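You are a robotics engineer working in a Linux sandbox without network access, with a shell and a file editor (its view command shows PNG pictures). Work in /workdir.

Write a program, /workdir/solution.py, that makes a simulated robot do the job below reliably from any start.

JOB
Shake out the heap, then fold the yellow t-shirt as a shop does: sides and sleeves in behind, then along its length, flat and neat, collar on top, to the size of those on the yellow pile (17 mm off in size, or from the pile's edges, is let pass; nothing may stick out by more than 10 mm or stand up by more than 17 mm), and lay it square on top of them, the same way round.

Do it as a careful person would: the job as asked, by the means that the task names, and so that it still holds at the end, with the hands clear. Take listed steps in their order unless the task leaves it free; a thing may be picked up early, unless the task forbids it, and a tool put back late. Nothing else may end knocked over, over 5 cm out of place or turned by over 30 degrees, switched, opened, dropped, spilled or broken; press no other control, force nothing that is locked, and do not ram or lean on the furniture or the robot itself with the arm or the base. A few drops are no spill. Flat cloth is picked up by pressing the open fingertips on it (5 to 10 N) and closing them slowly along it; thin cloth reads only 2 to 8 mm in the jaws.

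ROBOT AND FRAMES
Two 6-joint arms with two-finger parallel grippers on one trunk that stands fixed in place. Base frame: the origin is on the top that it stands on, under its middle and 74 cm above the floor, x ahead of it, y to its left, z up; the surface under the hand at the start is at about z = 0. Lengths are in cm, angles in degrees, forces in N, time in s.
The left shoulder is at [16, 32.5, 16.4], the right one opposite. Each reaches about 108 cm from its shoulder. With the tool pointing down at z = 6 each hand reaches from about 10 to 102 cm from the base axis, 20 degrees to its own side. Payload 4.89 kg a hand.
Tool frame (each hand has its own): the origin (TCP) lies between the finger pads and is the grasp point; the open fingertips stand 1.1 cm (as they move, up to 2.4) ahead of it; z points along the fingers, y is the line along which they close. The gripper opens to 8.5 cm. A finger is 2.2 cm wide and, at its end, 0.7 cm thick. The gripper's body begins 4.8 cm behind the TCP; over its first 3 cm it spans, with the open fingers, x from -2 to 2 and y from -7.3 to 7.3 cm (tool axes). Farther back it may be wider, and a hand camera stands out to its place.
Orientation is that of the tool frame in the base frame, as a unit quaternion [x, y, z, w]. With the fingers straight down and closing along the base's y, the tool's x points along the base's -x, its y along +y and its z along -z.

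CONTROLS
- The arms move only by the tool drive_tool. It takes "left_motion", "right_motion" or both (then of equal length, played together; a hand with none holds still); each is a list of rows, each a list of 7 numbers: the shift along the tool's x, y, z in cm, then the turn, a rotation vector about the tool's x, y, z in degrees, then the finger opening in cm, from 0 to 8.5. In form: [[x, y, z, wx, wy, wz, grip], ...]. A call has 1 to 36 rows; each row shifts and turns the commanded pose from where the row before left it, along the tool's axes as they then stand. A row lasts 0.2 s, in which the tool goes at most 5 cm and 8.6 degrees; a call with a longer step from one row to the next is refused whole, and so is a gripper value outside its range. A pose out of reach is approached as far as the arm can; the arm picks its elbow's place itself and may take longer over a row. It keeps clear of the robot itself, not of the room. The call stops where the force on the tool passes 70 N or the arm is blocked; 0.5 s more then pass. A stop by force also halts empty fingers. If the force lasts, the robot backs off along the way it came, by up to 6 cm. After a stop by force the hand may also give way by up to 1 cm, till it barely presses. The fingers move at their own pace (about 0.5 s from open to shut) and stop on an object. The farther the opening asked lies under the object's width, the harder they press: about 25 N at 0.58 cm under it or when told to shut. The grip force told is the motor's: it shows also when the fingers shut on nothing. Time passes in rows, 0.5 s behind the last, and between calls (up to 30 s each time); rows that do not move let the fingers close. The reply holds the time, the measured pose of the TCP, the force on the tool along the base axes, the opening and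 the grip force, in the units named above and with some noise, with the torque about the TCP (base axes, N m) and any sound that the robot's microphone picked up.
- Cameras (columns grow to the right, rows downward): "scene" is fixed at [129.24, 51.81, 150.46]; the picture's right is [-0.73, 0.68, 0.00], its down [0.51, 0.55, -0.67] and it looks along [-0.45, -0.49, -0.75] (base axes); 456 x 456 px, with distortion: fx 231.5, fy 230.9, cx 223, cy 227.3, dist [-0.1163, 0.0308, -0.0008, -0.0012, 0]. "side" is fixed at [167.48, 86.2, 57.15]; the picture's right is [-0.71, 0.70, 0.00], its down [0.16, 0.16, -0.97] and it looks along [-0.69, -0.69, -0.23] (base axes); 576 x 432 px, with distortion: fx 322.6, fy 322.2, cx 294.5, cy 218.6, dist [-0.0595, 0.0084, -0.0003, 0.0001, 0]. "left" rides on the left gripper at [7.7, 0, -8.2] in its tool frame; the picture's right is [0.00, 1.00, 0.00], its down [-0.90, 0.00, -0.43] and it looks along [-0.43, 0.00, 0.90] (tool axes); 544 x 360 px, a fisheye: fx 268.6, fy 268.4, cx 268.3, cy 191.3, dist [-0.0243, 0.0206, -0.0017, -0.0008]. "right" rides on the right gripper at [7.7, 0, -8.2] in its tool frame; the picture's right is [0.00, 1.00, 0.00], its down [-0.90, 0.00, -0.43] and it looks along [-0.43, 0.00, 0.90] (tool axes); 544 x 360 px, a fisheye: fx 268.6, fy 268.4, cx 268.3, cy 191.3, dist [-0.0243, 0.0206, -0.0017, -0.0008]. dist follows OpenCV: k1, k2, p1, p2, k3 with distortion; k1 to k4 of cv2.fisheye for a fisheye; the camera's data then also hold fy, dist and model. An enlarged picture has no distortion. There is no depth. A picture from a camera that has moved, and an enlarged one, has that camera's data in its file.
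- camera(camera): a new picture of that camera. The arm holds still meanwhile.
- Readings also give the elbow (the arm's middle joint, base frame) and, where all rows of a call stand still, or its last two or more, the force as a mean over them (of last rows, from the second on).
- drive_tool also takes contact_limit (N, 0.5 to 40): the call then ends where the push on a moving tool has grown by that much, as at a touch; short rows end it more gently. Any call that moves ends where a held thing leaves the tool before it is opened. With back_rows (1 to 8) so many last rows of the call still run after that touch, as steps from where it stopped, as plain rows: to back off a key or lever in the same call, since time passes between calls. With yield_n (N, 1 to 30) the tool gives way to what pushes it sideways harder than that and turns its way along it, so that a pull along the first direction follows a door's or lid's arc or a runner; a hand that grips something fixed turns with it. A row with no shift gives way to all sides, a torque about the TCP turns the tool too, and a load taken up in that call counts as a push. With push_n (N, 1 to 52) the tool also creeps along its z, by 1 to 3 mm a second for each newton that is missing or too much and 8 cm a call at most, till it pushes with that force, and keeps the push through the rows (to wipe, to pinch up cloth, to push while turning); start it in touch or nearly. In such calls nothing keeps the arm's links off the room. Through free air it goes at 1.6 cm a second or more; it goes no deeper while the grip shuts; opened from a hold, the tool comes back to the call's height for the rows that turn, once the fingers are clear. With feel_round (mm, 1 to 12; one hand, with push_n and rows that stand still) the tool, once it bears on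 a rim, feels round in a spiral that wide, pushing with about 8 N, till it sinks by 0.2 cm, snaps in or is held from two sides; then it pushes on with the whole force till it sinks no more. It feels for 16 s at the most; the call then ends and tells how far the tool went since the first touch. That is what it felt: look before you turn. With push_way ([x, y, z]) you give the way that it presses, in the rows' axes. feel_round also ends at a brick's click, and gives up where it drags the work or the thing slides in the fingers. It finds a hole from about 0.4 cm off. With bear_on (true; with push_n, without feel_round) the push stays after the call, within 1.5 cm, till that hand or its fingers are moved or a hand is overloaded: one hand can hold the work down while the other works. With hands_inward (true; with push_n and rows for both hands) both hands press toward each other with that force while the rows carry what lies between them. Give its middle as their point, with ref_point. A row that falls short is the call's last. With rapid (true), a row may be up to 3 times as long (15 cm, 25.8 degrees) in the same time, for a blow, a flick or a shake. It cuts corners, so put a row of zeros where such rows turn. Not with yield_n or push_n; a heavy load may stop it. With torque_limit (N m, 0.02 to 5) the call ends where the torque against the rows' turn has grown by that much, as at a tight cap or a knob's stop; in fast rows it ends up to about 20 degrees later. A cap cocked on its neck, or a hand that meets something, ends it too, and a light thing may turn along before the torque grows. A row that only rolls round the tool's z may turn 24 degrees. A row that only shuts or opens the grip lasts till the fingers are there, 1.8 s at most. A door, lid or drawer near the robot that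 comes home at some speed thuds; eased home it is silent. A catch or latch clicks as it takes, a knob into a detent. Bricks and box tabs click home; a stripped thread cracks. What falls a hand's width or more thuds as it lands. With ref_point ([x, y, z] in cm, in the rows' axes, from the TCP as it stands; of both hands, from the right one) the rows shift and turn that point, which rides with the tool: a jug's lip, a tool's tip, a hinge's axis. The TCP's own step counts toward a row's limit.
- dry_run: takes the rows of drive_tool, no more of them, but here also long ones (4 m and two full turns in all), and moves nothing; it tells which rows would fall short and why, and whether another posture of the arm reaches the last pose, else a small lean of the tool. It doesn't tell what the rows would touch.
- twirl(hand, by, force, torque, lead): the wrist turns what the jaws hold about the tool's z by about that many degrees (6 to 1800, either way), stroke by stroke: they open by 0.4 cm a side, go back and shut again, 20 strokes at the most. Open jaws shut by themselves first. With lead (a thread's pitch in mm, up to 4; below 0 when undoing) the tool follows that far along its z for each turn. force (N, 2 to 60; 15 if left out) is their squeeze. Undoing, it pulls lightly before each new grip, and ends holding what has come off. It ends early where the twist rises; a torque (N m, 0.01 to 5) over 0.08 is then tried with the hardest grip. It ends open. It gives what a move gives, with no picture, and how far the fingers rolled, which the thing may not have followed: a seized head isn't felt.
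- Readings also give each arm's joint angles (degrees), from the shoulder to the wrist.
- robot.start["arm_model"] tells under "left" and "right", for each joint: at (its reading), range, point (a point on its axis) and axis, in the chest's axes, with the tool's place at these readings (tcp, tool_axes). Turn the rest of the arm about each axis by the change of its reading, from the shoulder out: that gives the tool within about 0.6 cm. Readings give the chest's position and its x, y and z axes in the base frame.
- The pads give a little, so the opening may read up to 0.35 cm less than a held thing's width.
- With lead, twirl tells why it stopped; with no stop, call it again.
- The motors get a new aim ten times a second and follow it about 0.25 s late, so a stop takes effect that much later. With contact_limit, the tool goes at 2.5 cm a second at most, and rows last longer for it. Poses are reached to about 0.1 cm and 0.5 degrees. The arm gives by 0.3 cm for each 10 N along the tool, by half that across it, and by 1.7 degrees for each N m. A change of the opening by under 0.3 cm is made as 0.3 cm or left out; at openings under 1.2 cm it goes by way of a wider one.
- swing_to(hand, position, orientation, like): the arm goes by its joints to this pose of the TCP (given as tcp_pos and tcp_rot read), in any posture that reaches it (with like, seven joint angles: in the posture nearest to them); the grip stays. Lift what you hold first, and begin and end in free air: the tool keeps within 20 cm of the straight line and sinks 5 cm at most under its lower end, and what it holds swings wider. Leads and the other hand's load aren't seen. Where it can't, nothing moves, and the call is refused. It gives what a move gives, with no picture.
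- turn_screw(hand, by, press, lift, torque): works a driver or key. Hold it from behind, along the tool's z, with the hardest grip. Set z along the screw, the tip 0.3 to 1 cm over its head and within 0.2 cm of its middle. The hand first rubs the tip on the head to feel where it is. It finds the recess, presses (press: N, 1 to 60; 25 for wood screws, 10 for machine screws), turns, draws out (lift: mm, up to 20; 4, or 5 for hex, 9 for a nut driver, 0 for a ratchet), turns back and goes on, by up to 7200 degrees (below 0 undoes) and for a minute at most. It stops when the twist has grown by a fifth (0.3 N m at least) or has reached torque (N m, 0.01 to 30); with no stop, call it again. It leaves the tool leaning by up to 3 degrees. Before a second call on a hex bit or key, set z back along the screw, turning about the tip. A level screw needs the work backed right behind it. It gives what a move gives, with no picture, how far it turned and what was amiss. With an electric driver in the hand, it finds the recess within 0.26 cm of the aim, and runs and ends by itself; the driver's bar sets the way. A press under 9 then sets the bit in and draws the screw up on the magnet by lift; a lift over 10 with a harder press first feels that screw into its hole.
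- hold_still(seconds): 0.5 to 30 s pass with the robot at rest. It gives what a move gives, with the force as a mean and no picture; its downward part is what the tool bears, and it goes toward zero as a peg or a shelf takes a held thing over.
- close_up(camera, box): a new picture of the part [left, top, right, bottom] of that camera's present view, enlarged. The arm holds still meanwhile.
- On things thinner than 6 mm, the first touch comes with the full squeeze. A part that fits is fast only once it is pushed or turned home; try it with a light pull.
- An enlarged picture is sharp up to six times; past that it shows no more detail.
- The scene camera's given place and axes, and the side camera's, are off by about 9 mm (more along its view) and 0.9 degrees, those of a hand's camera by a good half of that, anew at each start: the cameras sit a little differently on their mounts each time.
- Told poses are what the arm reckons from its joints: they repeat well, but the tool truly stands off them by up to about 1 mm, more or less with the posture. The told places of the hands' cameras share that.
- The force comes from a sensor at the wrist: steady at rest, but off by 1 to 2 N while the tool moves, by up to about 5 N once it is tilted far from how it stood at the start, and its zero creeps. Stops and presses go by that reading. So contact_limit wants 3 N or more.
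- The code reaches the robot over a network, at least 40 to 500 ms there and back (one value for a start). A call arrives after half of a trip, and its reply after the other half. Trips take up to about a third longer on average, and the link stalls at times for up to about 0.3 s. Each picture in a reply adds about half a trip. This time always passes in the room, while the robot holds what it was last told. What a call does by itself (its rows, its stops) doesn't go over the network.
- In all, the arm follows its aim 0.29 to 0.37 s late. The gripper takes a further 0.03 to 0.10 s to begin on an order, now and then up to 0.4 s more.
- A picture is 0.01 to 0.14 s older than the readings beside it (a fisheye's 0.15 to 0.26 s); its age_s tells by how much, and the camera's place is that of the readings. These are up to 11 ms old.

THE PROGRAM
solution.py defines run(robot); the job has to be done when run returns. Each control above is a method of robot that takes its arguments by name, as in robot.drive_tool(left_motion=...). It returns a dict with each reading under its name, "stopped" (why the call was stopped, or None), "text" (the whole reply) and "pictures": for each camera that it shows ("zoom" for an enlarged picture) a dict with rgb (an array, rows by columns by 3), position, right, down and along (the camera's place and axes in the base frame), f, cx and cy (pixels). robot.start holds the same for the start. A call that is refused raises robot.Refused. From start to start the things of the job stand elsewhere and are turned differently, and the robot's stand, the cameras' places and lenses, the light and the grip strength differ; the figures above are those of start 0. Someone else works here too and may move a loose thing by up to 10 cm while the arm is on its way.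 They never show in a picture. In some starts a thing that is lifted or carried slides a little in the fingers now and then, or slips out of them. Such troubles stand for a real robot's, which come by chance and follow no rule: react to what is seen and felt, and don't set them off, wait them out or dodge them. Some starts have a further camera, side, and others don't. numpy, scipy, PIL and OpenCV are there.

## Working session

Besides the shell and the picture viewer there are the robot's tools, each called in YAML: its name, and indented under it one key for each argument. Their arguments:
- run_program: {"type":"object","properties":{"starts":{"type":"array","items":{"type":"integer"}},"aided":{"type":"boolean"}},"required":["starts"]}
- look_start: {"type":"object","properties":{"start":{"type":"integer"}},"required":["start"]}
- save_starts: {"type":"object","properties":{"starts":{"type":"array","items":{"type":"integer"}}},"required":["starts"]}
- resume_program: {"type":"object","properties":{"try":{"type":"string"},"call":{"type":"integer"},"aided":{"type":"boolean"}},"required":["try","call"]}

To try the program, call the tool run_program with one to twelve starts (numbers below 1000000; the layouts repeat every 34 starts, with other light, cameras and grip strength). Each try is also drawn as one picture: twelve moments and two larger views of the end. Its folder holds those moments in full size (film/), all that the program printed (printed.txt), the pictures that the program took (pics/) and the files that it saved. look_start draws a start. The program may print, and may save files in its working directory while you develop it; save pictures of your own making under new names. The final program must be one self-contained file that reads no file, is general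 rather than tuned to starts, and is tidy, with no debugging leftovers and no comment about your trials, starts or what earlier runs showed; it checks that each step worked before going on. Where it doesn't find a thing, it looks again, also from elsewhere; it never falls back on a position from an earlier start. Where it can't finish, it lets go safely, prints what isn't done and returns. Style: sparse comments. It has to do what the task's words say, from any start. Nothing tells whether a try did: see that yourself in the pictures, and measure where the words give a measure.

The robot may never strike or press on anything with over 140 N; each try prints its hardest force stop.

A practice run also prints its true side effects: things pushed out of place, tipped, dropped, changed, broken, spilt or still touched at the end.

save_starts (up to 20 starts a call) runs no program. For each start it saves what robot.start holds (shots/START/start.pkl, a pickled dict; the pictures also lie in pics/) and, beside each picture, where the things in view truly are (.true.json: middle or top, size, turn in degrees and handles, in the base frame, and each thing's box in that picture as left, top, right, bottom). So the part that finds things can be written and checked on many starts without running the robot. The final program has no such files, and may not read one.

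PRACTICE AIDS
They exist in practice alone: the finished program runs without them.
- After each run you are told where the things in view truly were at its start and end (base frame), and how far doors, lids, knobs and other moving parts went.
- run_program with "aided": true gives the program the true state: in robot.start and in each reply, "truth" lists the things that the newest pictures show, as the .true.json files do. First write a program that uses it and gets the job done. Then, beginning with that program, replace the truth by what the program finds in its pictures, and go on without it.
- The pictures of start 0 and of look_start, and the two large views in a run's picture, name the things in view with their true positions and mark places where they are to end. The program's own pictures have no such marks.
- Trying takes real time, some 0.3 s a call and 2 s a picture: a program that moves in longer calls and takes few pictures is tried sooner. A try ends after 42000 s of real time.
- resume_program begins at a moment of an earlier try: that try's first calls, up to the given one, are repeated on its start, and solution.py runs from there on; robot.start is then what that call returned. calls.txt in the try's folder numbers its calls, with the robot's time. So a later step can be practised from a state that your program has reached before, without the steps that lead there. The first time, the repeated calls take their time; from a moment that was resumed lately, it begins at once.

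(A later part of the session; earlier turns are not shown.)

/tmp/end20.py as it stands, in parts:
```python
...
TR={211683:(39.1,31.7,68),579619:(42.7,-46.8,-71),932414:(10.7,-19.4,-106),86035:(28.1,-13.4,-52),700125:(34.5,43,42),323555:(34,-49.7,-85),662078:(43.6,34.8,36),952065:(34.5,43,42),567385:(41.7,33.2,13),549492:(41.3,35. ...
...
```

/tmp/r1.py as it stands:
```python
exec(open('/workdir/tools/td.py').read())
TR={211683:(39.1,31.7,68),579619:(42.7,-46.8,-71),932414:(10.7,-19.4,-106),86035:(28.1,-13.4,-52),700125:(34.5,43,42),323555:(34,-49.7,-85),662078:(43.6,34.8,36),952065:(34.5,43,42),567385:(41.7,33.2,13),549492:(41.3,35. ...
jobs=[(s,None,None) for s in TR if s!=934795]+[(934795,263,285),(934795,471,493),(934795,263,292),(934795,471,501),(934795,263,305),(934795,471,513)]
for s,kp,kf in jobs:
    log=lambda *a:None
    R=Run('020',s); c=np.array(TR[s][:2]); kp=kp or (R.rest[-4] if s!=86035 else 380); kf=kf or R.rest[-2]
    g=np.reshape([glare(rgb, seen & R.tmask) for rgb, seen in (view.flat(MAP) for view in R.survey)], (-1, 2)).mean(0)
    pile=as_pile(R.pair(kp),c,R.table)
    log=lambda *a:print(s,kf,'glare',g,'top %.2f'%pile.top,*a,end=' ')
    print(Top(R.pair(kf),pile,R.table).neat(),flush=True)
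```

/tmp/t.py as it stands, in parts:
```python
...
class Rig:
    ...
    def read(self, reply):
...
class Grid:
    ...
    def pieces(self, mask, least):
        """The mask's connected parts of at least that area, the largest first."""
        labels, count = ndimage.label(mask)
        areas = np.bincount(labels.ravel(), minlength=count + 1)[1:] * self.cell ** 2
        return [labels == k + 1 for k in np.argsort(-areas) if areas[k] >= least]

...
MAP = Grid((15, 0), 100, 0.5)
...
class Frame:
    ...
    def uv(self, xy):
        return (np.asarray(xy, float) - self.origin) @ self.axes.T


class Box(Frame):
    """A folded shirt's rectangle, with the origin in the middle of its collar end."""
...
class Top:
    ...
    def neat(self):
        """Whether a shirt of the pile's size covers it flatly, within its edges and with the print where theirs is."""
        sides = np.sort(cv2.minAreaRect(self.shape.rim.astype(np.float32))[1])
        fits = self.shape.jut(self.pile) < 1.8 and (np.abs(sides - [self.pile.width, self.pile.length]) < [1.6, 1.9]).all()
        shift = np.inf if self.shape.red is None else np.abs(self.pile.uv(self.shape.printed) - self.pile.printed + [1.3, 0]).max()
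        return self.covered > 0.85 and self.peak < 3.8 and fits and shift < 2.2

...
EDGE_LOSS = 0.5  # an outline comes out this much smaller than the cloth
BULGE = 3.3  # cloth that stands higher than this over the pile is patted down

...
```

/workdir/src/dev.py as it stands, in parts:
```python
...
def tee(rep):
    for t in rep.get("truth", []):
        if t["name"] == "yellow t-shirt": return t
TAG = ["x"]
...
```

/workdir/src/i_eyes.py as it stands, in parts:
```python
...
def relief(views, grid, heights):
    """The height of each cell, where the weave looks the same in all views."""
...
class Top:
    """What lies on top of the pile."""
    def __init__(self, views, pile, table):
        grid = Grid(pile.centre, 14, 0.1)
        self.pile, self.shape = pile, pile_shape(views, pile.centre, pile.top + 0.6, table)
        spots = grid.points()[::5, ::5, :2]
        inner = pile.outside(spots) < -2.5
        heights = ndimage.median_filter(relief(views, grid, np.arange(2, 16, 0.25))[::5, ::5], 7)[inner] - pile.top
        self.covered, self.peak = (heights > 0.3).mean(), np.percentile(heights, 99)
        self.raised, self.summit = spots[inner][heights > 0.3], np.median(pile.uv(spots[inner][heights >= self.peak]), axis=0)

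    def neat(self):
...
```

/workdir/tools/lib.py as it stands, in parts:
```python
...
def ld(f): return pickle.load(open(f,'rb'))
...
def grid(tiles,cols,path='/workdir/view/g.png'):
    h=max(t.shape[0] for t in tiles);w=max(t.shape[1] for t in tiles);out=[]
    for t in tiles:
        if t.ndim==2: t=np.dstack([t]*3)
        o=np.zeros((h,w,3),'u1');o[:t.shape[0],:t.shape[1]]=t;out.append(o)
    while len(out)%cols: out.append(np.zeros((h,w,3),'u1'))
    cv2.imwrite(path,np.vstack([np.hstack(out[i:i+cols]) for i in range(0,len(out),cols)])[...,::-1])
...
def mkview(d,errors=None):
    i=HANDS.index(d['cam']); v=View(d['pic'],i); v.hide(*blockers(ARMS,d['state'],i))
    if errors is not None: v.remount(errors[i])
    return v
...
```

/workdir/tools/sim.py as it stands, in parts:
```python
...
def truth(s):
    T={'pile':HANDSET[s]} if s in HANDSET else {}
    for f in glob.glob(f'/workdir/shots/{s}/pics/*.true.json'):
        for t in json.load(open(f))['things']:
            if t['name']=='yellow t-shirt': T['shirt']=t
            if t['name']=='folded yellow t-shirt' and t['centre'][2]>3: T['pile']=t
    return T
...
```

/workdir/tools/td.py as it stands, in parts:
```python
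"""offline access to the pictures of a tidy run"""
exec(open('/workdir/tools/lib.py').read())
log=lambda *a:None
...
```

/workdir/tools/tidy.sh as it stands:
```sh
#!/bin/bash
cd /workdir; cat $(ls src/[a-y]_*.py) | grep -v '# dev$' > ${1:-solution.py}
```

View /workdir/view/g.png

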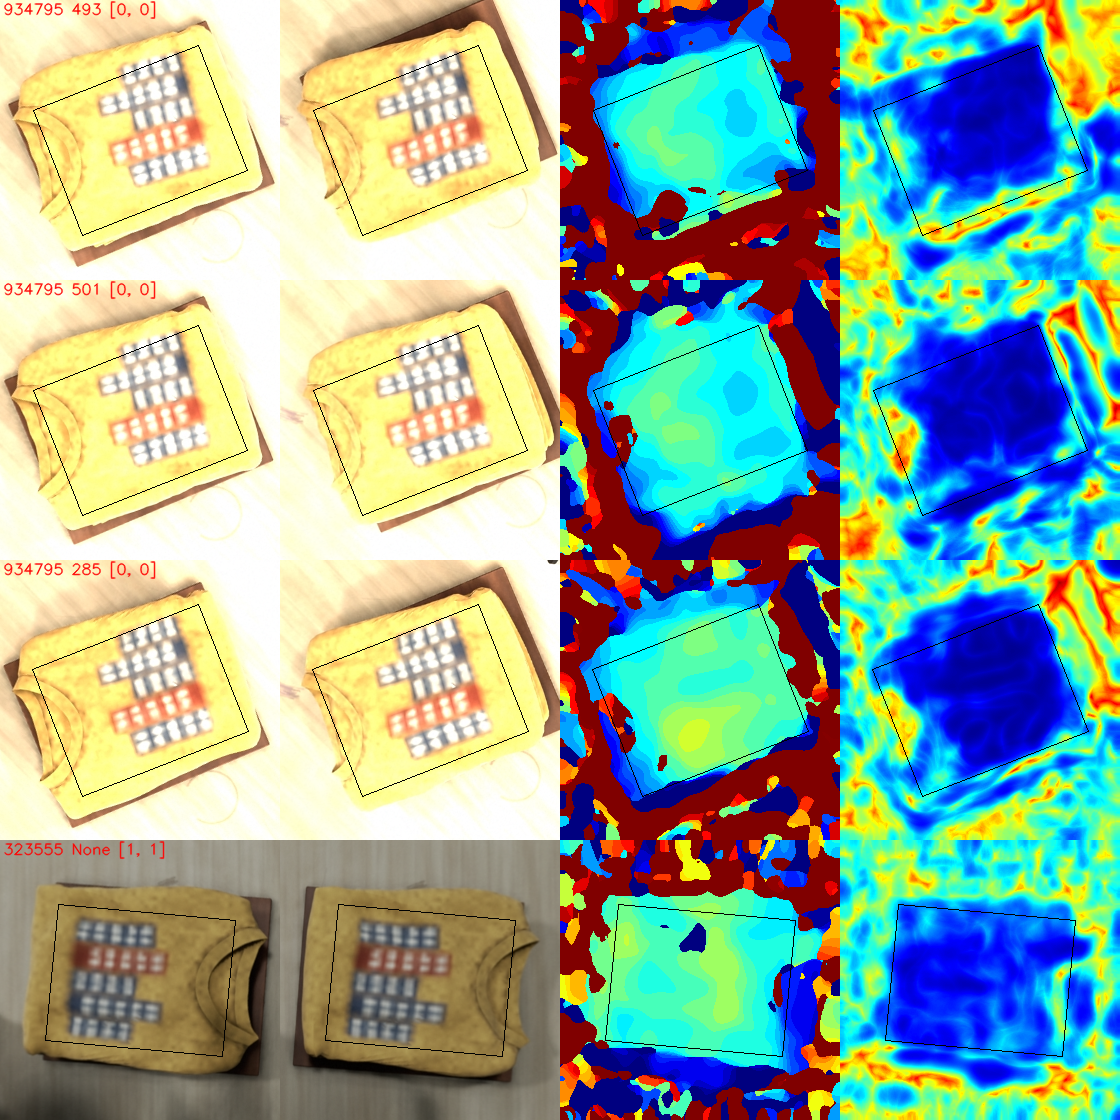

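```bash
cd /workdir; python - <<'E'
def sub(f, a, b):
    s = open(f).read(); assert s.count(a) == 1, (f, a, s.count(a)); open(f, 'w').write(s.replace(a, b))
sub('src/i_eyes.py', '''        heights = ndimage.median_filter(relief(views, grid, np.arange(2, 16, 0.25))[::5, ::5], 7)[inner] - pile.top
        self.covered, self.peak = (heights > 0.3).mean(), np.percentile(heights, 99)
        self.raised, self.summit = spots[inner][heights > 0.3], np.median(pile.uv(spots[inner][heights >= self.peak]), axis=0)
''', '''        heights = ndimage.median_filter(relief(views, grid, np.arange(2, 16, 0.25))[::5, ::5], 7) - pile.top
        self.raised, self.covered = spots[inner & (heights > 0.3)], (heights[inner] > 0.3).mean()
        surface = grid.pieces(inner & (ndimage.morphological_gradient(heights, 3) < 2), 0)[0]  # false matches stand apart
        self.peak = np.percentile(heights[surface], 99)
        self.summit = np.median(pile.uv(spots[surface & (heights >= self.peak)]), axis=0)
        self.raw = np.percentile(heights[inner], 99), surface.sum() / inner.sum()  # dev
''')
E
export OMP_NUM_THREADS=1; python /tmp/r1.py > /tmp/r1.txt 2>&1 &
cat > /tmp/r3.py <<'E'
exec(open('/workdir/tools/lib.py').read())
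log=lambda *a:None
for d in sorted(glob.glob('/workdir/runs/01[5-9]_start*')):
    F=sorted(glob.glob(d+'/k*_final.pkl'))
    for a,b in zip(F[::2],F[1::2]):
        D=[ld(a),ld(b)]; tr=[t for x in D for t in (x.get('truth') or [])]
        tee=[t for t in tr if t['name']=='yellow t-shirt']; P=[t for t in tr if t['name']=='folded yellow t-shirt' and t['centre'][2]>3]
        if not tee or not P or 'errors' not in D[0]: continue
        pile=Box(np.array(P[0]['centre'][:2]),P[0]['yaw']+270,22.9,18.9,5.0)
        try: t=Top([mkview(x,x['errors']) for x in D],pile,np.full((MAP.size,MAP.size),50.))
        except Exception as e: print(d,repr(e)); continue
        print(os.path.basename(d),os.path.basename(a)[:4],'true %.1f raw %.2f new %.2f share %.2f covered %.2f'%(tee[0]['top_z']-5,t.raw[0],t.peak,t.raw[1],t.covered),t.summit.round(1),flush=True)
E
python /tmp/r3.py; wait; cat /tmp/r1.txt
```

```text
015_start1 k029 true 3.6 raw 3.02 new 3.02 share 0.99 covered 0.99 [9.3 2.3]
015_start13 k029 true 3.5 raw 3.27 new 3.27 share 1.00 covered 0.99 [11.8  6.6]
015_start14 k031 true 3.8 raw 3.98 new 3.98 share 0.99 covered 1.00 [14.8 -4.1]
015_start19 k027 true 4.1 raw 4.07 new 4.07 share 0.99 covered 1.00 [11.1  3.9]
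015_start2 k013 true 6.1 raw 0.19 new 0.19 share 1.00 covered 0.00 [18.4 -6.2]
015_start2 k031 true 4.0 raw 3.93 new 3.93 share 1.00 covered 1.00 [13.4  0. ]
015_start22 k029 true 3.4 raw 3.36 new 3.36 share 0.99 covered 1.00 [8.7 6.5]
015_start3 k029 true 3.5 raw 3.00 new 3.00 share 0.99 covered 1.00 [13.2  3.6]
015_start4 k031 true 3.1 raw 2.90 new 2.90 share 1.00 covered 1.00 [9.2 6. ]
015_start5 k029 true 3.3 raw 3.20 new 3.20 share 1.00 covered 1.00 [17.1 -5.5]
015_start9 k029 true 3.6 raw 3.20 new 3.20 share 1.00 covered 1.00 [15.6  6.3]
016_start0 k036 true 3.5 raw 3.60 new 3.60 share 1.00 covered 1.00 [19.7 -0.2]
016_start0 k039 true 3.2 raw 2.90 new 2.90 share 1.00 covered 1.00 [10.3  2.2]
016_start1 k034 true 3.7 raw 3.50 new 3.50 share 0.99 covered 1.00 [12.3  3.9]
016_start1 k037 true 3.7 raw 3.39 new 3.39 share 0.98 covered 1.00 [10.7  3. ]
016_start1 k039 true 3.6 raw 3.27 new 3.27 share 1.00 covered 0.97 [11.5 -4. ]
016_start11 k034 true 3.7 raw 3.63 new 3.63 share 1.00 covered 0.96 [11.8  1.4]
016_start11 k037 true 3.7 raw 3.69 new 3.68 share 0.99 covered 1.00 [11.6  1.5]
016_start11 k039 true 3.7 raw 3.19 new 3.19 share 1.00 covered 0.98 [11.8  3. ]
016_start19 k032 true 3.7 raw 3.90 new 3.90 share 0.97 covered 1.00 [10.6 -0. ]
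016_start19 k035 true 3.7 raw 3.81 new 3.80 share 0.98 covered 1.00 [10.6 -0. ]
016_start19 k037 true 3.5 raw 3.41 new 3.40 share 0.96 covered 1.00 [11.4 -6.7]
016_start2 k032 true 3.7 raw 3.61 new 3.61 share 1.00 covered 1.00 [9.4 1. ]
016_start2 k035 true 3.7 raw 3.47 new 3.47 share 1.00 covered 1.00 [10.2 -4. ]
016_start2 k037 true 3.7 raw 3.22 new 3.22 share 1.00 covered 0.99 [10.9  4.8]
016_start25 k033 true 3.6 raw 3.31 new 3.31 share 1.00 covered 1.00 [10.9  4.2]
016_start26 k036 true 3.7 raw 3.21 new 3.21 share 1.00 covered 0.99 [12.5 -4.8]
016_start26 k039 true 3.7 raw 4.01 new 4.01 share 1.00 covered 1.00 [11.4 -4.6]
016_start26 k041 true 3.2 raw 2.93 new 2.93 share 1.00 covered 1.00 [11.1  5.2]
016_start5 k034 true 3.5 raw 3.28 new 3.28 share 0.99 covered 1.00 [11.   2.7]
016_start5 k037 true 3.3 raw 4.23 new 3.11 share 0.96 covered 1.00 [12.8  4.2]
016_start8 k021 true -71.6 raw -0.14 new -0.14 share 1.00 covered 0.00 [18.2 -6.1]
016_start8 k029 true -71.6 raw -0.25 new -0.25 share 1.00 covered 0.00 [13.3 -6.2]
016_start8 k037 true -71.6 raw 0.30 new 0.30 share 1.00 covered 0.01 [11.7 -6.7]
016_start9 k034 true 3.1 raw 3.13 new 3.13 share 0.99 covered 1.00 [13.1 -3.4]
016_start9 k037 true 3.1 raw 3.22 new 3.21 share 1.00 covered 1.00 [13.3 -2.7]
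016_start9 k039 true 3.1 raw 2.52 new 2.52 share 1.00 covered 0.99 [10.5  5.5]
017_start11 k030 true 3.7 raw 3.44 new 3.44 share 1.00 covered 0.99 [10.   1.2]
017_start14 k032 true 3.6 raw 3.73 new 3.73 share 1.00 covered 1.00 [11.   0.6]
017_start15 k044 true 3.6 raw 2.72 new 2.72 share 1.00 covered 0.93 [10.6  1.6]
017_start19 k013 true 0.3 raw -0.14 new -0.14 share 1.00 covered 0.00 [18.4 -6.2]
017_start19 k034 true 3.6 raw 3.52 new 3.52 share 0.99 covered 1.00 [12.3 -6.5]
017_start20 k036 true 3.7 raw 3.42 new 3.42 share 1.00 covered 1.00 [13.7 -6.4]
017_start25 k030 true 3.4 raw 3.70 new 3.70 share 1.00 covered 1.00 [9.5 2.8]
017_start28 k032 true 3.7 raw 3.49 new 3.49 share 1.00 covered 0.98 [11.8 -6. ]
017_start32 k019 true 0.8 raw 0.07 new 0.07 share 1.00 covered 0.00 [18.4 -6.2]
017_start4 k034 true 3.6 raw 3.50 new 3.47 share 1.00 covered 1.00 [20.1 -5.1]
017_start7 k013 true -1.0 raw -0.14 new -0.14 share 1.00 covered 0.00 [19.1 -5.9]
017_start8 k040 true 3.4 raw 3.40 new 3.40 share 1.00 covered 1.00 [10.2 -4.3]
018_start37 k032 true 4.1 raw 3.69 new 3.69 share 1.00 covered 1.00 [13.4  4.3]
018_start37 k036 true 4.1 raw 4.01 new 4.01 share 1.00 covered 1.00 [13.5  4.6]
018_start37 k038 true 0.4 raw -0.27 new -0.27 share 1.00 covered 0.00 [16.5  6.7]
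018_start38 k033 true -1.5 raw -0.39 new -0.39 share 1.00 covered 0.00 [18.3 -6.1]
018_start40 k027 true -1.5 raw -0.28 new -0.28 share 1.00 covered 0.00 [18.8 -5.8]
018_start41 k030 true 3.8 raw 3.77 new 3.77 share 0.99 covered 1.00 [10.8  3.7]
018_start41 k034 true 3.8 raw 3.74 new 3.74 share 0.99 covered 1.00 [10.8  3.6]
018_start41 k036 true -0.2 raw -0.20 new -0.20 share 1.00 covered 0.00 [17.8 -6.6]
018_start47 k034 true 3.8 raw 3.37 new 3.37 share 1.00 covered 1.00 [13.8  6.5]
018_start47 k038 true 3.8 raw 3.25 new 3.25 share 1.00 covered 1.00 [13.3  6.3]
018_start47 k040 true 1.4 raw -0.18 new -0.18 share 1.00 covered 0.00 [18.  -6.2]
018_start50 k030 true 4.1 raw 4.00 new 4.00 share 1.00 covered 1.00 [10.6  2.2]
018_start50 k034 true 4.1 raw 3.93 new 3.93 share 1.00 covered 1.00 [10.3  1.9]
018_start50 k036 true 2.1 raw -0.26 new -0.26 share 1.00 covered 0.00 [11.3 -6.6]
018_start55 k032 true 3.5 raw 3.37 new 3.37 share 1.00 covered 1.00 [ 9.7 -5.1]
018_start55 k036 true 3.5 raw 3.41 new 3.41 share 0.99 covered 1.00 [ 9.5 -4.9]
018_start55 k038 true 0.5 raw -0.01 new -0.01 share 1.00 covered 0.00 [12.1 -6.6]
018_start58 k032 true 3.6 raw 3.64 new 3.64 share 1.00 covered 1.00 [10.8  1.1]
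018_start58 k036 true 3.6 raw 3.48 new 3.48 share 1.00 covered 1.00 [10.6  1.4]
018_start58 k038 true 1.5 raw -0.22 new -0.22 share 1.00 covered 0.00 [13.8  6.6]
018_start66 k030 true 3.9 raw 4.36 new 3.95 share 0.98 covered 1.00 [ 3.3 -2.8]
018_start66 k034 true 3.9 raw 3.81 new 3.81 share 0.98 covered 1.00 [7.1 2.3]
018_start66 k036 true 1.4 raw 0.08 new 0.08 share 1.00 covered 0.00 [18.5 -5.9]
019_start68 k031 true 3.1 raw 2.70 new 2.70 share 0.99 covered 1.00 [9.5 0.8]
019_start68 k035 true 3.1 raw 2.59 new 2.59 share 1.00 covered 1.00 [9.5 0.8]
019_start68 k037 true 1.1 raw -0.20 new -0.20 share 1.00 covered 0.00 [18.6 -5.8]
019_start69 k037 true 3.0 raw 2.78 new 2.78 share 1.00 covered 1.00 [10.1  2.1]
019_start69 k041 true 3.1 raw 2.50 new 2.50 share 1.00 covered 0.97 [13.   1.9]
019_start70 k031 true 3.2 raw 2.88 new 2.88 share 1.00 covered 0.99 [9.9 1.3]
019_start70 k035 true 3.1 raw 3.15 new 3.15 share 1.00 covered 1.00 [10.9  0.5]
019_start71 k027 true 1.0 raw -0.34 new -0.34 share 1.00 covered 0.00 [18.6 -5.6]
019_start74 k039 true 3.4 raw 3.21 new 3.21 share 1.00 covered 1.00 [8.4 1.6]
019_start74 k043 true 3.4 raw 7.11 new 3.00 share 0.96 covered 1.00 [8.6 1.5]
019_start74 k045 true 0.6 raw 0.04 new 0.04 share 1.00 covered 0.00 [17.1 -6.3]
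019_start78 k037 true 3.0 raw 2.95 new 2.95 share 1.00 covered 1.00 [10.1  1.8]
019_start78 k041 true 2.9 raw 2.92 new 2.92 share 1.00 covered 1.00 [9.8 2.7]
019_start81 k035 true 3.1 raw 2.73 new 2.73 share 1.00 covered 1.00 [14.1 -5.7]
019_start81 k039 true 2.9 raw 2.54 new 2.54 share 1.00 covered 1.00 [15.1 -5. ]
019_start84 k031 true 3.3 raw 3.26 new 3.26 share 1.00 covered 1.00 [9.7 1.3]
019_start84 k035 true 3.1 raw 3.14 new 3.14 share 1.00 covered 1.00 [10.2  1.2]
019_start86 k035 true 3.1 raw 2.80 new 2.80 share 1.00 covered 1.00 [8.7 3.9]
019_start86 k039 true 3.0 raw 2.75 new 2.75 share 1.00 covered 1.00 [8.4 2.7]
019_start89 k033 true 3.0 raw 2.92 new 2.92 share 0.98 covered 0.99 [11.3 -3.1]
019_start89 k037 true 3.0 raw 2.94 new 2.94 share 1.00 covered 1.00 [11.7 -3.1]
211683 219 glare [0. 0.] top 5.07 top covered 1.00 peak 2.82 jut 0.44 [19.5 23.4] print [-1.82 -0.18] summit [7.6 4. ] True
579619 170 glare [0. 0.] top 5.21 top covered 1.00 peak 3.04 jut 1.10 [19.1 24.2] print [-1.31 -0.36] summit [9.9 1.5] True
932414 442 glare [0. 0.] top 5.08 top covered 0.99 peak 3.03 jut 0.89 [19.8 23.5] print [-1.65 -0.47] summit [ 9.6 -3.9] True
86035 415 glare [0. 0.] top 5.04 top covered 1.00 peak 3.65 jut 0.88 [18.5 23.6] print [-1.56 -0.03] summit [10.9  1.1] True
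700125 176 glare [0.05 0.  ] top 5.02 top covered 1.00 peak 2.78 jut 1.01 [19.4 23.9] print [-1.31 -0.8 ] summit [12.7 -1.3] True
323555 174 glare [0. 0.] top 4.82 top covered 1.00 peak 3.15 jut 0.86 [19.4 23.9] print [-1.57  0.41] summit [9.5 1.7] True
662078 160 glare [0. 0.] top 4.92 top covered 1.00 peak 2.90 jut 0.84 [19.8 24.4] print [-0.73 -0.54] summit [9.9 0.4] True
952065 178 glare [0.18 0.03] top 4.88 top covered 1.00 peak 3.33 jut 0.57 [18.5 23.6] print [-1.1  0.3] summit [9.9 2. ] True
567385 196 glare [0. 0.] top 4.92 top covered 1.00 peak 3.70 jut 1.05 [20.1 23. ] print [-0.07 -0.27] summit [9.8 0.7] True
549492 167 glare [0. 0.] top 4.83 top covered 1.00 peak 3.40 jut 1.48 [19.6 24.3] print [-1.68  0.02] summit [9.8 1.1] True
26398 192 glare [0. 0.] top 4.90 top covered 1.00 peak 3.08 jut 0.85 [19.5 23.3] print [-0.75  0.56] summit [10.7  1.6] True
934795 285 glare [1. 0.] top 5.01 top covered 1.00 peak 3.37 jut 0.72 [19.1 23. ] print [-2.49  0.15] summit [9.6 3. ] True
934795 493 glare [1. 0.] top 4.99 top covered 1.00 peak 2.86 jut 1.45 [19.5 23. ] print [-2.15 -0.55] summit [8. 0.] True
934795 292 glare [1. 0.] top 5.01 top covered 1.00 peak 3.25 jut 0.91 [19.4 23.2] print [-2.43 -0.36] summit [9.9 3.3] True
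934795 501 glare [1. 0.] top 4.99 top covered 1.00 peak 2.88 jut 1.54 [19.3 22.8] print [-2.13 -0.86] summit [8.7 0.1] True
934795 305 glare [1. 0.] top 5.01 top covered 0.00 peak -0.36 jut -0.67 [17.1 21. ] print [-0.21  0.32] summit [19.1 -5.4] False
934795 513 glare [1. 0.] top 4.99 top covered 0.00 peak -0.07 jut -0.38 [17.1 20.8] print [ 0.02 -0.08] summit [18.3 -5.9] False
```

```bash
cd /workdir; sed -i 's/self.peak < 3.8 and/self.peak < 3.7 and/' src/i_eyes.py; sed -i 's/^BULGE = 3.3 /BULGE = 3.2 /' src/k_job.py
tools/tidy.sh /tmp/t.py; python -m py_compile /tmp/t.py; grep -n 'dev\b\|log(\|keep(\|TAG\|say(' /tmp/t.py
python - <<'E'
import ast,builtins,collections
src=open('/tmp/t.py').read(); t=ast.parse(src)
loads=collections.Counter([n.id for n in ast.walk(t) if isinstance(n,ast.Name) and isinstance(n.ctx,ast.Load)]+[n.attr for n in ast.walk(t) if isinstance(n,ast.Attribute) and isinstance(n.ctx,ast.Load)])
defs={n.name for n in ast.walk(t) if isinstance(n,(ast.FunctionDef,ast.ClassDef))}|{n.id for n in ast.walk(t) if isinstance(n,ast.Name) and isinstance(n.ctx,ast.Store)}|{n.attr for n in ast.walk(t) if isinstance(n,ast.Attribute) and isinstance(n.ctx,ast.Store)}
args={n.arg for n in ast.walk(t) if isinstance(n,ast.arg)}|{a.asname or a.name for n in ast.walk(t) if isinstance(n,(ast.Import,ast.ImportFrom)) for a in n.names}|{n.name for n in ast.walk(t) if isinstance(n,ast.ExceptHandler)}
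print('unused',[d for d in defs if not loads[d]])
print('undefined',{n.id for n in ast.walk(t) if isinstance(n,ast.Name)}-defs-args-set(dir(builtins)))
E
sed 's/^BULGE = 3.2 /BULGE = 1.0 /' /tmp/t.py > /tmp/tb.py
export OMP_NUM_THREADS=1
(SOL=/tmp/t.py BAD=1 SLIP=1 timeout 560 python tools/sim.py 3 > /tmp/fake/3.txt 2>&1 &
(SOL=/tmp/tb.py timeout 280 python tools/sim.py 2 > /tmp/fake/2.txt 2>&1; SOL=/tmp/t.py timeout 280 python tools/sim.py 0 > /tmp/fake/0.txt 2>&1) ; wait); tail -n 40 /tmp/fake/3.txt /tmp/fake/2.txt /tmp/fake/0.txt
```

```text
446:    return np.log(rgb.astype(np.float32).mean(-1) + 12)
734:    red, green, blue = np.moveaxis(np.log(cv2.GaussianBlur(rgb, (0, 0), 0.8).astype(np.float32) + 8), -1, 0)
unused ['__getitem__', 'run', '_']
undefined set()
==> /tmp/fake/3.txt <==
== start 3
   FAKE slip
Beginning again: the shirt slipped out of a hand
   FAKE line [51.5 18.1] -120.0
   FAKE -> rect [ 62.6 -12.7] 135.0 face -1
   FAKE -> flat [43.9 19.4] -120.0 face 1.0
   FAKE -> flat [43.6 19.6] -120.0 face 1.0
   FAKE tugged 7.0
   FAKE tugged -6.9
   FAKE -> fold1 [43.6 19.6] -120.0 face 1.0
   FAKE -> fold2 [43.6 19.6] -120.0 face 1.0
   FAKE -> fold3 [43.6 19.6] -120.0 face 1.0
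   placed at [[8.2, 6.9], [8.2, -6.5]]
   FAKE -> done [43.6 19.6] -120.0 face 1.0
Beginning again: the shirt does not lie neatly on the pile
   FAKE line [ 19.1 -11. ] 30.0
   FAKE -> rect [ 6.6 10.7] -15.0 face 1.0
   FAKE -> flat [ 30. -20.] 90.0 face 1.0
   FAKE tugged -7.0
   FAKE tugged 7.0
   FAKE -> fold1 [ 30. -20.] 90.0 face 1.0
   FAKE -> fold2 [ 30. -20.] 90.0 face 1.0
   FAKE -> fold3 [ 30. -20.] 90.0 face 1.0
   placed at [[8.2, 6.7], [8.2, -6.4]]
   FAKE -> done [ 30. -20.] 90.0 face 1.0
The shirt lies folded on the pile.
== end 3 done clock 590 awake 115 minroom 3.5 cpu 229

==> /tmp/fake/2.txt <==
== start 2
   FAKE -> rect [ 31.7 -30.9] 75.0 face 1
   FAKE -> flat [15. -5.] 0.0 face 1.0
   FAKE tugged -4.5
   FAKE tugged 4.8
   FAKE -> fold1 [15.  -4.7] 0.0 face 1.0
   FAKE -> fold2 [15.  -4.7] 0.0 face 1.0
   FAKE -> fold3 [15.  -4.7] 0.0 face 1.0
   placed at [[8.2, -6.5], [8.3, 6.6]]
   FAKE -> done [15.  -4.7] 0.0 face 1.0
The shirt lies folded on the pile.
== end 2 done clock 266 awake 41 minroom 3.8 cpu 152

==> /tmp/fake/0.txt <==
== start 0
   FAKE -> rect [40.4 31. ] -105.0 face 1
   FAKE -> flat [23.3 -4.2] 30.0 face 1.0
   FAKE tugged -7.0
   FAKE tugged 6.9
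   FAKE -> fold1 [23.3 -4.3] 30.0 face 1.0
   FAKE -> fold2 [23.3 -4.3] 30.0 face 1.0
   FAKE -> fold3 [23.3 -4.3] 30.0 face 1.0
   placed at [[8.2, -6.5], [8.2, 6.8]]
   FAKE -> done [23.3 -4.3] 30.0 face 1.0
The shirt lies folded on the pile.
== end 0 done clock 249 awake 43 minroom 3.2 cpu 127
```

```bash
cd /workdir; cp /tmp/t.py solution.py; cp solution.py old/solution024.py; cp -r src old/src024; python -c "
import random; r=random.SystemRandom(); s=[r.randrange(1000,1000000) for _ in range(11)]; print(s,[x%34 for x in s])"; wc -l solution.py
```

```text
[135471, 828610, 612530, 256616, 770306, 451217, 135815, 955669, 261020, 538489, 332165] [15, 30, 20, 18, 2, 3, 19, 31, 2, 31, 19]
2079 solution.py
```

run_program:
  starts: [934795,135471,828610,612530,256616,770306,451217,135815,955669,261020,538489,332165]
  aided: false

```text
start 934795: the program ran to its end; ended at 713 s after 274 calls; force stops 0; side effects: none; picture: runs/024_start934795/film.png
truly, at the start (base frame, cm): yellow t-shirt middle [10.8, 17.6, 3.2], its own corners (two of the hem, then the upper outer ends) [[16.7, 12.3, 0.1], [11.0, 16.8, 0.1], [14.3, 28.0, 0.1], [9.2, 8.3, 0.1]], the middle of its top edge [6.5, 25.1, 0.5], 20% lying open; folded yellow t-shirt middle [39.1, 31.7, 3.9], turned 68.0 degrees; folded yellow t-shirt middle [39.3, 32.3, 1.8], turned 66.0 degrees; stock board middle [39.2, 32.0, 0.4], turned 67.0 degrees
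truly, at the end (base frame, cm): yellow t-shirt middle [40.0, 31.4, 6.1], its own corners (two of the hem, then the upper outer ends) [[29.6, 30.4, 5.8], [34.6, 38.8, 5.5], [38.3, 33.8, 5.6], [36.0, 32.7, 6.7]], the middle of its top edge [27.5, 32.1, 5.1], 29% lying open; folded yellow t-shirt middle [39.1, 31.7, 3.9], turned 68.0 degrees; folded yellow t-shirt middle [39.3, 32.3, 1.8], turned 66.0 degrees; stock board middle [39.2, 32.0, 0.4], turned 67.0 degrees
Beginning again: a side of the shirt stays out
The shirt lies folded on the pile.

start 135471: the program ran to its end; ended at 961 s after 302 calls; force stops 0; side effects: none; picture: runs/024_start135471/film.png
truly, at the start (base frame, cm): yellow t-shirt middle [4.3, 15.8, 3.2], its own corners (two of the hem, then the upper outer ends) [[9.6, 21.7, 0.1], [5.1, 15.9, 0.1], [-6.1, 19.2, 0.1], [13.6, 14.2, 0.1]], the middle of its top edge [-3.2, 11.4, 0.5], 21% lying open; folded yellow t-shirt middle [28.2, -13.3, 3.9], turned -52.0 degrees; folded yellow t-shirt middle [29.0, -14.2, 1.8], turned -54.0 degrees; stock board middle [28.3, -13.6, 0.4], turned -53.0 degrees
truly, at the end (base frame, cm): yellow t-shirt middle [28.0, -13.6, 6.1], its own corners (two of the hem, then the upper outer ends) [[33.1, -4.7, 5.4], [37.2, -10.3, 5.6], [28.3, -8.6, 5.8], [34.9, -11.6, 6.4]], the middle of its top edge [38.2, -7.9, 5.0], 27% lying open; folded yellow t-shirt middle [28.1, -13.4, 3.9], turned -52.0 degrees; fern print tea towel middle [-15.1, 59.4, 2.7], its own corners [[-26.3, 54.4, 0.1], [-13.2, 52.6, 0.1], [-8.0, 57.2, 0.1], [-22.2, 64.9, 0.1]], 23% lying open; folded yellow t-shirt middle [29.0, -14.2, 1.8], turned -54.0 degrees; stock board middle [28.3, -13.6, 0.4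], turned -53.0 degrees
Beginning again: the shirt slipped out of a hand
The shirt lies folded on the pile.

start 828610: the program ran to its end; ended at 395 s after 155 calls; force stops 0; side effects: none; picture: runs/024_start828610/film.png
truly, at the start (base frame, cm): yellow t-shirt middle [10.8, 17.6, 3.2], its own corners (two of the hem, then the upper outer ends) [[16.7, 12.3, 0.1], [11.0, 16.8, 0.1], [14.3, 28.0, 0.1], [9.2, 8.3, 0.1]], the middle of its top edge [6.5, 25.1, 0.5], 20% lying open; folded yellow t-shirt middle [43.6, 34.8, 3.9], turned 36.0 degrees; folded yellow t-shirt middle [44.5, 35.6, 1.8], turned 34.0 degrees; stock board middle [43.8, 35.0, 0.4], turned 35.0 degrees
truly, at the end (base frame, cm): yellow t-shirt middle [44.4, 34.2, 6.1], its own corners (two of the hem, then the upper outer ends) [[36.0, 38.7, 5.4], [43.1, 41.7, 6.2], [46.2, 38.3, 5.9], [39.5, 36.8, 5.8]], the middle of its top edge [36.9, 43.7, 5.1], 29% lying open; folded yellow t-shirt middle [43.6, 34.8, 3.9], turned 36.0 degrees; folded yellow t-shirt middle [44.5, 35.6, 1.8], turned 34.0 degrees; stock board middle [43.8, 35.0, 0.4], turned 35.0 degrees
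The shirt lies folded on the pile.

start 612530: the program ran to its end; ended at 488 s after 170 calls; force stops 0; side effects: none; picture: runs/024_start612530/film.png
truly, at the start (base frame, cm): yellow t-shirt middle [-3.6, 24.6, 3.2], its own corners (two of the hem, then the upper outer ends) [[-8.9, 18.6, 0.1], [-4.4, 24.4, 0.1], [6.8, 21.1, 0.1], [-12.9, 26.1, 0.1]], the middle of its top edge [3.9, 28.9, 0.5], 20% lying open; folded yellow t-shirt middle [17.5, -7.4, 3.9], turned -45.0 degrees; folded yellow t-shirt middle [18.0, -7.7, 1.8], turned -46.0 degrees; stock board middle [17.7, -7.6, 0.4], turned -45.0 degrees
truly, at the end (base frame, cm): yellow t-shirt middle [15.9, -8.4, 6.1], its own corners (two of the hem, then the upper outer ends) [[18.2, 0.0, 5.4], [27.4, -6.5, 5.4], [15.6, -6.4, 6.1], [20.5, -8.4, 6.3]], the middle of its top edge [24.6, 0.0, 5.1], 29% lying open; folded yellow t-shirt middle [17.5, -7.4, 3.9], turned -45.0 degrees; folded yellow t-shirt middle [18.0, -7.7, 1.8], turned -46.0 degrees; stock board middle [17.7, -7.6, 0.4], turned -45.0 degrees
The shirt lies folded on the pile.

start 256616: the program ran to its end; ended at 388 s after 149 calls; force stops 0; side effects: none; picture: runs/024_start256616/film.png
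truly, at the start (base frame, cm): yellow t-shirt middle [10.8, 17.6, 3.2], its own corners (two of the hem, then the upper outer ends) [[16.7, 12.3, 0.1], [11.0, 16.8, 0.1], [14.3, 28.0, 0.1], [9.2, 8.3, 0.1]], the middle of its top edge [6.5, 25.1, 0.5], 20% lying open; folded yellow t-shirt middle [41.3, 35.6, 3.9], turned 62.0 degrees; folded yellow t-shirt middle [41.2, 36.0, 1.8], turned 61.0 degrees; stock board middle [41.5, 35.9, 0.4], turned 61.0 degrees
truly, at the end (base frame, cm): yellow t-shirt middle [42.9, 35.2, 6.2], its own corners (two of the hem, then the upper outer ends) [[33.8, 35.1, 5.8], [37.7, 42.8, 5.3], [44.3, 38.0, 5.8], [38.7, 36.8, 6.0]], the middle of its top edge [31.4, 39.9, 5.1], 30% lying open; folded yellow t-shirt middle [41.3, 35.6, 3.9], turned 62.0 degrees; folded yellow t-shirt middle [41.2, 36.0, 1.8], turned 61.0 degrees; stock board middle [41.5, 35.9, 0.4], turned 61.0 degrees
The shirt lies folded on the pile.

start 770306: the program ran to its end; ended at 462 s after 163 calls; force stops 0; side effects: none; picture: runs/024_start770306/film.png
truly, at the start (base frame, cm): yellow t-shirt middle [34.8, -10.1, 3.2], its own corners (two of the hem, then the upper outer ends) [[26.9, -10.5, 0.1], [34.1, -9.6, 0.1], [39.7, -19.9, 0.1], [29.3, -2.4, 0.1]], the middle of its top edge [43.2, -12.3, 0.5], 20% lying open; folded yellow t-shirt middle [33.4, -47.1, 3.9], turned -90.0 degrees; folded yellow t-shirt middle [33.6, -47.7, 1.8], turned -91.0 degrees; fern print tea towel middle [51.4, 32.2, 2.9], its own corners [[40.6, 35.4, 0.1], [48.2, 25.8, 0.1], [54.9, 26.1, 0.1], [49.9, 41.2, 0.1]], 22% lying open; stock board middle [33.5, -47.4, 0.4], turned -90.0 degrees
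truly, at the end (base frame, cm): yellow t-shirt middle [30.6, -47.7, 6.2], its own corners (two of the hem, then the upper outer ends) [[40.4, -43.4, 5.4], [39.8, -50.3, 5.4], [33.1, -42.5, 5.9], [32.2, -50.5, 6.8]], the middle of its top edge [42.4, -47.9, 5.1], 26% lying open; fern print tea towel middle [51.4, 32.2, 2.9], its own corners [[40.6, 35.4, 0.1], [48.2, 25.8, 0.1], [54.9, 26.1, 0.1], [49.9, 41.2, 0.1]], 22% lying open; folded yellow t-shirt middle [33.4, -47.1, 3.9], turned -90.0 degrees; folded yellow t-shirt middle [33.6, -47.7, 1.8], turned -91.0 degrees; stock board middle [33.5, -47.4, 0.4], turned -90.0 degrees
The shirt lies folded on the pile.

start 451217: the program ran to its end; ended at 503 s after 177 calls; force stops 0; side effects: none; picture: runs/024_start451217/film.png
truly, at the start (base frame, cm): yellow t-shirt middle [10.8, 17.6, 3.2], its own corners (two of the hem, then the upper outer ends) [[16.7, 12.3, 0.1], [11.0, 16.8, 0.1], [14.3, 28.0, 0.1], [9.2, 8.3, 0.1]], the middle of its top edge [6.5, 25.1, 0.5], 20% lying open; folded yellow t-shirt middle [34.2, 44.1, 3.9], turned 33.0 degrees; folded yellow t-shirt middle [35.0, 44.7, 1.8], turned 31.0 degrees; stock board middle [34.5, 44.2, 0.4], turned 32.0 degrees
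truly, at the end (base frame, cm): yellow t-shirt middle [34.4, 43.2, 6.1], its own corners (two of the hem, then the upper outer ends) [[25.6, 48.2, 5.4], [32.5, 51.6, 6.0], [32.0, 46.8, 5.6], [32.8, 45.3, 7.0]], the middle of its top edge [27.3, 53.1, 5.0], 28% lying open; folded yellow t-shirt middle [34.2, 44.1, 3.9], turned 33.0 degrees; folded yellow t-shirt middle [35.0, 44.7, 1.8], turned 31.0 degrees; stock board middle [34.5, 44.2, 0.4], turned 32.0 degrees
The shirt lies folded on the pile.

start 135815: the program ran to its end; ended at 417 s after 166 calls; force stops 0; side effects: none; picture: runs/024_start135815/film.png
truly, at the start (base frame, cm): yellow t-shirt middle [44.2, -11.9, 3.2], its own corners (two of the hem, then the upper outer ends) [[52.1, -11.5, 0.1], [44.9, -12.4, 0.1], [39.3, -2.1, 0.1], [49.7, -19.6, 0.1]], the middle of its top edge [35.8, -9.7, 0.5], 21% lying open; folded yellow t-shirt middle [47.6, -46.6, 3.9], turned -117.0 degrees; folded yellow t-shirt middle [47.3, -46.6, 1.8], turned -119.0 degrees; stock board middle [47.5, -46.8, 0.4], turned -118.0 degrees; fern print tea towel middle [61.4, 32.2, 2.9], its own corners [[50.6, 35.4, 0.1], [58.2, 25.8, 0.1], [64.9, 26.1, 0.1], [59.9, 41.2, 0.1]], 22% lying open
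truly, at the end (base frame, cm): yellow t-shirt middle [46.5, -45.9, 6.2], its own corners (two of the hem, then the upper outer ends) [[54.6, -47.2, 5.6], [52.3, -52.3, 5.4], [50.8, -44.1, 6.6], [51.6, -51.0, 6.5]], the middle of its top edge [57.6, -51.2, 5.1], 28% lying open; fern print tea towel middle [61.4, 32.2, 2.9], its own corners [[50.6, 35.4, 0.1], [58.2, 25.8, 0.1], [64.9, 26.1, 0.1], [59.9, 41.2, 0.1]], 22% lying open; folded yellow t-shirt middle [47.6, -46.6, 3.9], turned -117.0 degrees; folded yellow t-shirt middle [47.3, -46.6, 1.8], turned -119.0 degrees; stock board middle [47.5, -46.8, 0.4], turned -118.0 degrees
The shirt lies folded on the pile.

start 955669: the program ran to its end; ended at 1093 s after 422 calls; force stops 0; side effects: none; picture: runs/024_start955669/film.png
truly, at the start (base frame, cm): yellow t-shirt middle [12.5, 18.5, 3.2], its own corners (two of the hem, then the upper outer ends) [[6.6, 23.7, 0.1], [12.4, 19.3, 0.1], [9.1, 8.0, 0.1], [14.1, 27.8, 0.1]], the middle of its top edge [16.9, 11.0, 0.5], 21% lying open; folded yellow t-shirt middle [34.5, 43.0, 3.9], turned 42.0 degrees; folded yellow t-shirt middle [35.0, 43.7, 1.8], turned 40.0 degrees; stock board middle [34.7, 43.2, 0.4], turned 41.0 degrees
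truly, at the end (base frame, cm): yellow t-shirt middle [35.1, 42.5, 6.1], its own corners (two of the hem, then the upper outer ends) [[25.9, 46.3, 5.3], [31.6, 51.6, 5.4], [30.9, 43.7, 5.7], [36.3, 48.1, 6.3]], the middle of its top edge [26.4, 50.6, 5.1], 28% lying open; folded yellow t-shirt middle [34.5, 43.0, 3.9], turned 42.0 degrees; folded yellow t-shirt middle [35.1, 43.7, 1.8], turned 40.0 degrees; stock board middle [34.7, 43.2, 0.4], turned 41.0 degrees
truly, parts that move: brown carton back bottom flap turns from 90 (shut) to 0 (open) degrees: 0 at the start, 0 to 0 on the way, 0 at the end; brown carton left bottom flap turns from 90 (shut) to 0 (open) degrees: 0 at the start, 0 to 0 on the way, 0 at the end
Beginning again: the shirt is not folded to size
Beginning again: the shirt slipped out of a hand
The shirt lies folded on the pile.

start 261020: the program ran to its end; ended at 426 s after 166 calls; force stops 0; side effects: none; picture: runs/024_start261020/film.png
truly, at the start (base frame, cm): yellow t-shirt middle [34.8, -10.1, 3.2], its own corners (two of the hem, then the upper outer ends) [[26.9, -10.5, 0.1], [34.1, -9.6, 0.1], [39.7, -19.9, 0.1], [29.3, -2.4, 0.1]], the middle of its top edge [43.2, -12.3, 0.5], 20% lying open; fern print tea towel middle [51.4, 32.2, 2.9], its own corners [[40.6, 35.4, 0.1], [48.2, 25.8, 0.1], [54.9, 26.1, 0.1], [49.9, 41.2, 0.1]], 22% lying open; folded yellow t-shirt middle [33.5, -47.1, 3.9], turned -90.0 degrees; folded yellow t-shirt middle [33.6, -47.7, 1.8], turned -91.0 degrees; stock board middle [33.5, -47.4, 0.4], turned -90.0 degrees
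truly, at the end (base frame, cm): yellow t-shirt middle [31.3, -46.8, 6.3], its own corners (two of the hem, then the upper outer ends) [[38.0, -45.3, 5.7], [39.9, -49.9, 5.7], [33.6, -44.7, 6.5], [32.1, -43.1, 6.5]], the middle of its top edge [43.5, -45.7, 5.1], 27% lying open; fern print tea towel middle [51.4, 32.2, 2.9], its own corners [[40.6, 35.4, 0.1], [48.2, 25.8, 0.1], [54.9, 26.1, 0.1], [49.9, 41.2, 0.1]], 22% lying open; folded yellow t-shirt middle [33.4, -47.1, 3.9], turned -90.0 degrees; folded yellow t-shirt middle [33.6, -47.7, 1.8], turned -91.0 degrees; stock board middle [33.5, -47.4, 0.4], turned -90.0 degrees
truly, parts that move: brown carton left top flap turns from 90 (shut) to 0 (open) degrees: 0 at the start, 0 to 0 on the way, 0 at the end; brown carton left wall turns from 90 (shut) to 0 (open) degrees: 2 at the start, 2 to 2 on the way, 2 at the end; brown carton left bottom flap turns from 90 (shut) to 0 (open) degrees: 0 at the start, 0 to 0 on the way, 0 at the end
The shirt lies folded on the pile.

start 538489: the program ran to its end; ended at 833 s after 326 calls; force stops 0; side effects: none; picture: runs/024_start538489/film.png
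truly, at the start (base frame, cm): yellow t-shirt middle [12.5, 18.5, 3.2], its own corners (two of the hem, then the upper outer ends) [[6.6, 23.7, 0.1], [12.4, 19.3, 0.1], [9.1, 8.0, 0.1], [14.1, 27.8, 0.1]], the middle of its top edge [16.9, 11.0, 0.5], 21% lying open; folded yellow t-shirt middle [34.5, 43.0, 3.9], turned 42.0 degrees; folded yellow t-shirt middle [35.0, 43.7, 1.8], turned 40.0 degrees; stock board middle [34.7, 43.2, 0.4], turned 41.0 degrees
truly, at the end (base frame, cm): yellow t-shirt middle [34.8, 42.3, 6.2], its own corners (two of the hem, then the upper outer ends) [[24.6, 45.8, 5.4], [31.5, 51.2, 6.3], [30.5, 45.6, 6.5], [33.7, 46.9, 6.6]], the middle of its top edge [26.9, 50.8, 5.1], 28% lying open; folded yellow t-shirt middle [34.5, 43.0, 3.9], turned 42.0 degrees; folded yellow t-shirt middle [35.0, 43.7, 1.8], turned 40.0 degrees; stock board middle [34.7, 43.2, 0.4], turned 41.0 degrees
truly, parts that move: brown carton back wall turns from 90 (shut) to 0 (open) degrees: 178 at the start, 178 to 178 on the way, 178 at the end; brown carton back bottom flap turns from 90 (shut) to 0 (open) degrees: 0 at the start, 0 to 0 on the way, 0 at the end; brown carton left wall turns from 90 (shut) to 0 (open) degrees: 2 at the start, 2 to 2 on the way, 2 at the end; brown carton left bottom flap turns from 90 (shut) to 0 (open) degrees: 0 at the start, 0 to 0 on the way, 0 at the end
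Beginning again: the shirt slipped out of a hand
The shirt lies folded on the pile.

start 332165: the program ran to its end; ended at 522 s after 187 calls; force stops 0; side effects: none; picture: runs/024_start332165/film.png
truly, at the start (base frame, cm): yellow t-shirt middle [44.2, -11.9, 3.2], its own corners (two of the hem, then the upper outer ends) [[52.1, -11.5, 0.1], [44.9, -12.4, 0.1], [39.3, -2.1, 0.1], [49.7, -19.6, 0.1]], the middle of its top edge [35.8, -9.7, 0.5], 21% lying open; folded yellow t-shirt middle [47.6, -46.6, 3.9], turned -117.0 degrees; folded yellow t-shirt middle [47.3, -46.6, 1.8], turned -119.0 degrees; stock board middle [47.5, -46.8, 0.4], turned -118.0 degrees; fern print tea towel middle [61.4, 32.2, 2.9], its own corners [[50.6, 35.4, 0.1], [58.2, 25.8, 0.1], [64.9, 26.1, 0.1], [59.9, 41.2, 0.1]], 22% lying open
truly, at the end (base frame, cm): yellow t-shirt middle [46.3, -45.9, 6.2], its own corners (two of the hem, then the upper outer ends) [[53.0, -48.1, 5.8], [51.5, -50.1, 5.5], [49.9, -43.4, 6.8], [48.8, -51.8, 7.4]], the middle of its top edge [57.3, -52.4, 5.1], 28% lying open; folded yellow t-shirt middle [47.6, -46.6, 3.9], turned -117.0 degrees; folded yellow t-shirt middle [47.3, -46.6, 1.8], turned -119.0 degrees; fern print tea towel middle [61.4, 32.2, 2.9], its own corners [[50.6, 35.4, 0.1], [58.2, 25.8, 0.1], [64.9, 26.1, 0.1], [59.9, 41.2, 0.1]], 22% lying open; stock board middle [47.5, -46.8, 0.4], turned -118.0 degrees
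The shirt lies folded on the pile.
```

```bash
cd /workdir; cmp solution.py runs/024_start332165/solution.py && echo "solution.py is the tested file"
cat > /tmp/TR.py <<'E'
TR.update({135471:(28.1,-13.4,-52),828610:(43.6,34.8,36),612530:(17.5,-7.4,-45),256616:(41.3,35.6,62),770306:(33.4,-47.1,-90),451217:(34.2,44.1,33),135815:(47.6,-46.6,-117),955669:(34.5,43.0,42),261020:(33.4,-47.1,-90),538489:(34.5,43.0,42),332165:(47.6,-46.6,-117)})
E
export OMP_NUM_THREADS=2; python /tmp/end20.py 024 934795 135471 828610 612530 256616 770306 451217 135815 955669 261020 538489 332165
```

```text
solution.py is the tested file
934795 312 [0, 1] [0.06 0.17] beyond collar/fold/+v/-v [ 1.4 -0.7 -0.3  0.7] [ 1.3 -0.8 -0.5  0.7] top 10.4 median 9.2
135471 347 [1, 1] [0.07 0.33] beyond collar/fold/+v/-v [ 0.7 -0.3  0.2  0.8] [ 0.1 -0.5 -0.   0.7] top 7.9 median 7.3
828610 182 [0, 0] [0.33 0.22] beyond collar/fold/+v/-v [0.9 0.4 0.1 0.6] [ 0.5  0.3 -0.1  0.5] top 7.7 median 7.1
612530 197 [1, 1] [0.07 0.21] beyond collar/fold/+v/-v [-0.1  1.1 -0.4  1.2] [-0.3  1.  -0.5  1. ] top 8.2 median 7.3
256616 175 [0, 0] [0.31 0.15] beyond collar/fold/+v/-v [0.9 0.8 0.5 0.5] [0.3 0.7 0.3 0.5] top 8.1 median 7.3
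770306 192 [1, 1] [0.11 0.23] beyond collar/fold/+v/-v [-1.2  1.5  0.1 -0.6] [-1.2  1.3 -0.1 -1. ] top 8.2 median 7.7
451217 209 [0, 0] [0.38 0.22] beyond collar/fold/+v/-v [ 0.3  0.2 -0.3  0.5] [-0.2  0.  -0.7  0.4] top 8.1 median 7.2
135815 193 [1, 1] [0.26 0.33] beyond collar/fold/+v/-v [ 0.2  0.9 -0.3  0.4] [-0.1  0.7 -0.5  0.3] top 8.1 median 7.3
955669 467 [0, 0] [0.28 0.2 ] beyond collar/fold/+v/-v [0.1 0.1 0.3 0.3] [-0.4  0.1  0.1  0.2] top 7.6 median 7.2
261020 195 [0, 0] [0.42 0.41] beyond collar/fold/+v/-v [-0.   1.1 -0.5 -0.4] [-0.4  0.7 -0.7 -0.4] top 8.5 median 7.4
538489 366 [0, 0] [0.26 0.06] beyond collar/fold/+v/-v [ 0.6  0.3 -0.3  1.4] [ 0.3  0.1 -0.4  1.2] top 8.1 median 7.2
332165 218 [1, 1] [0.13 0.28] beyond collar/fold/+v/-v [ 0.8  0.5  0.  -0.3] [ 0.5  0.3 -0.2 -0.5] top 8.3 median 7.5
```

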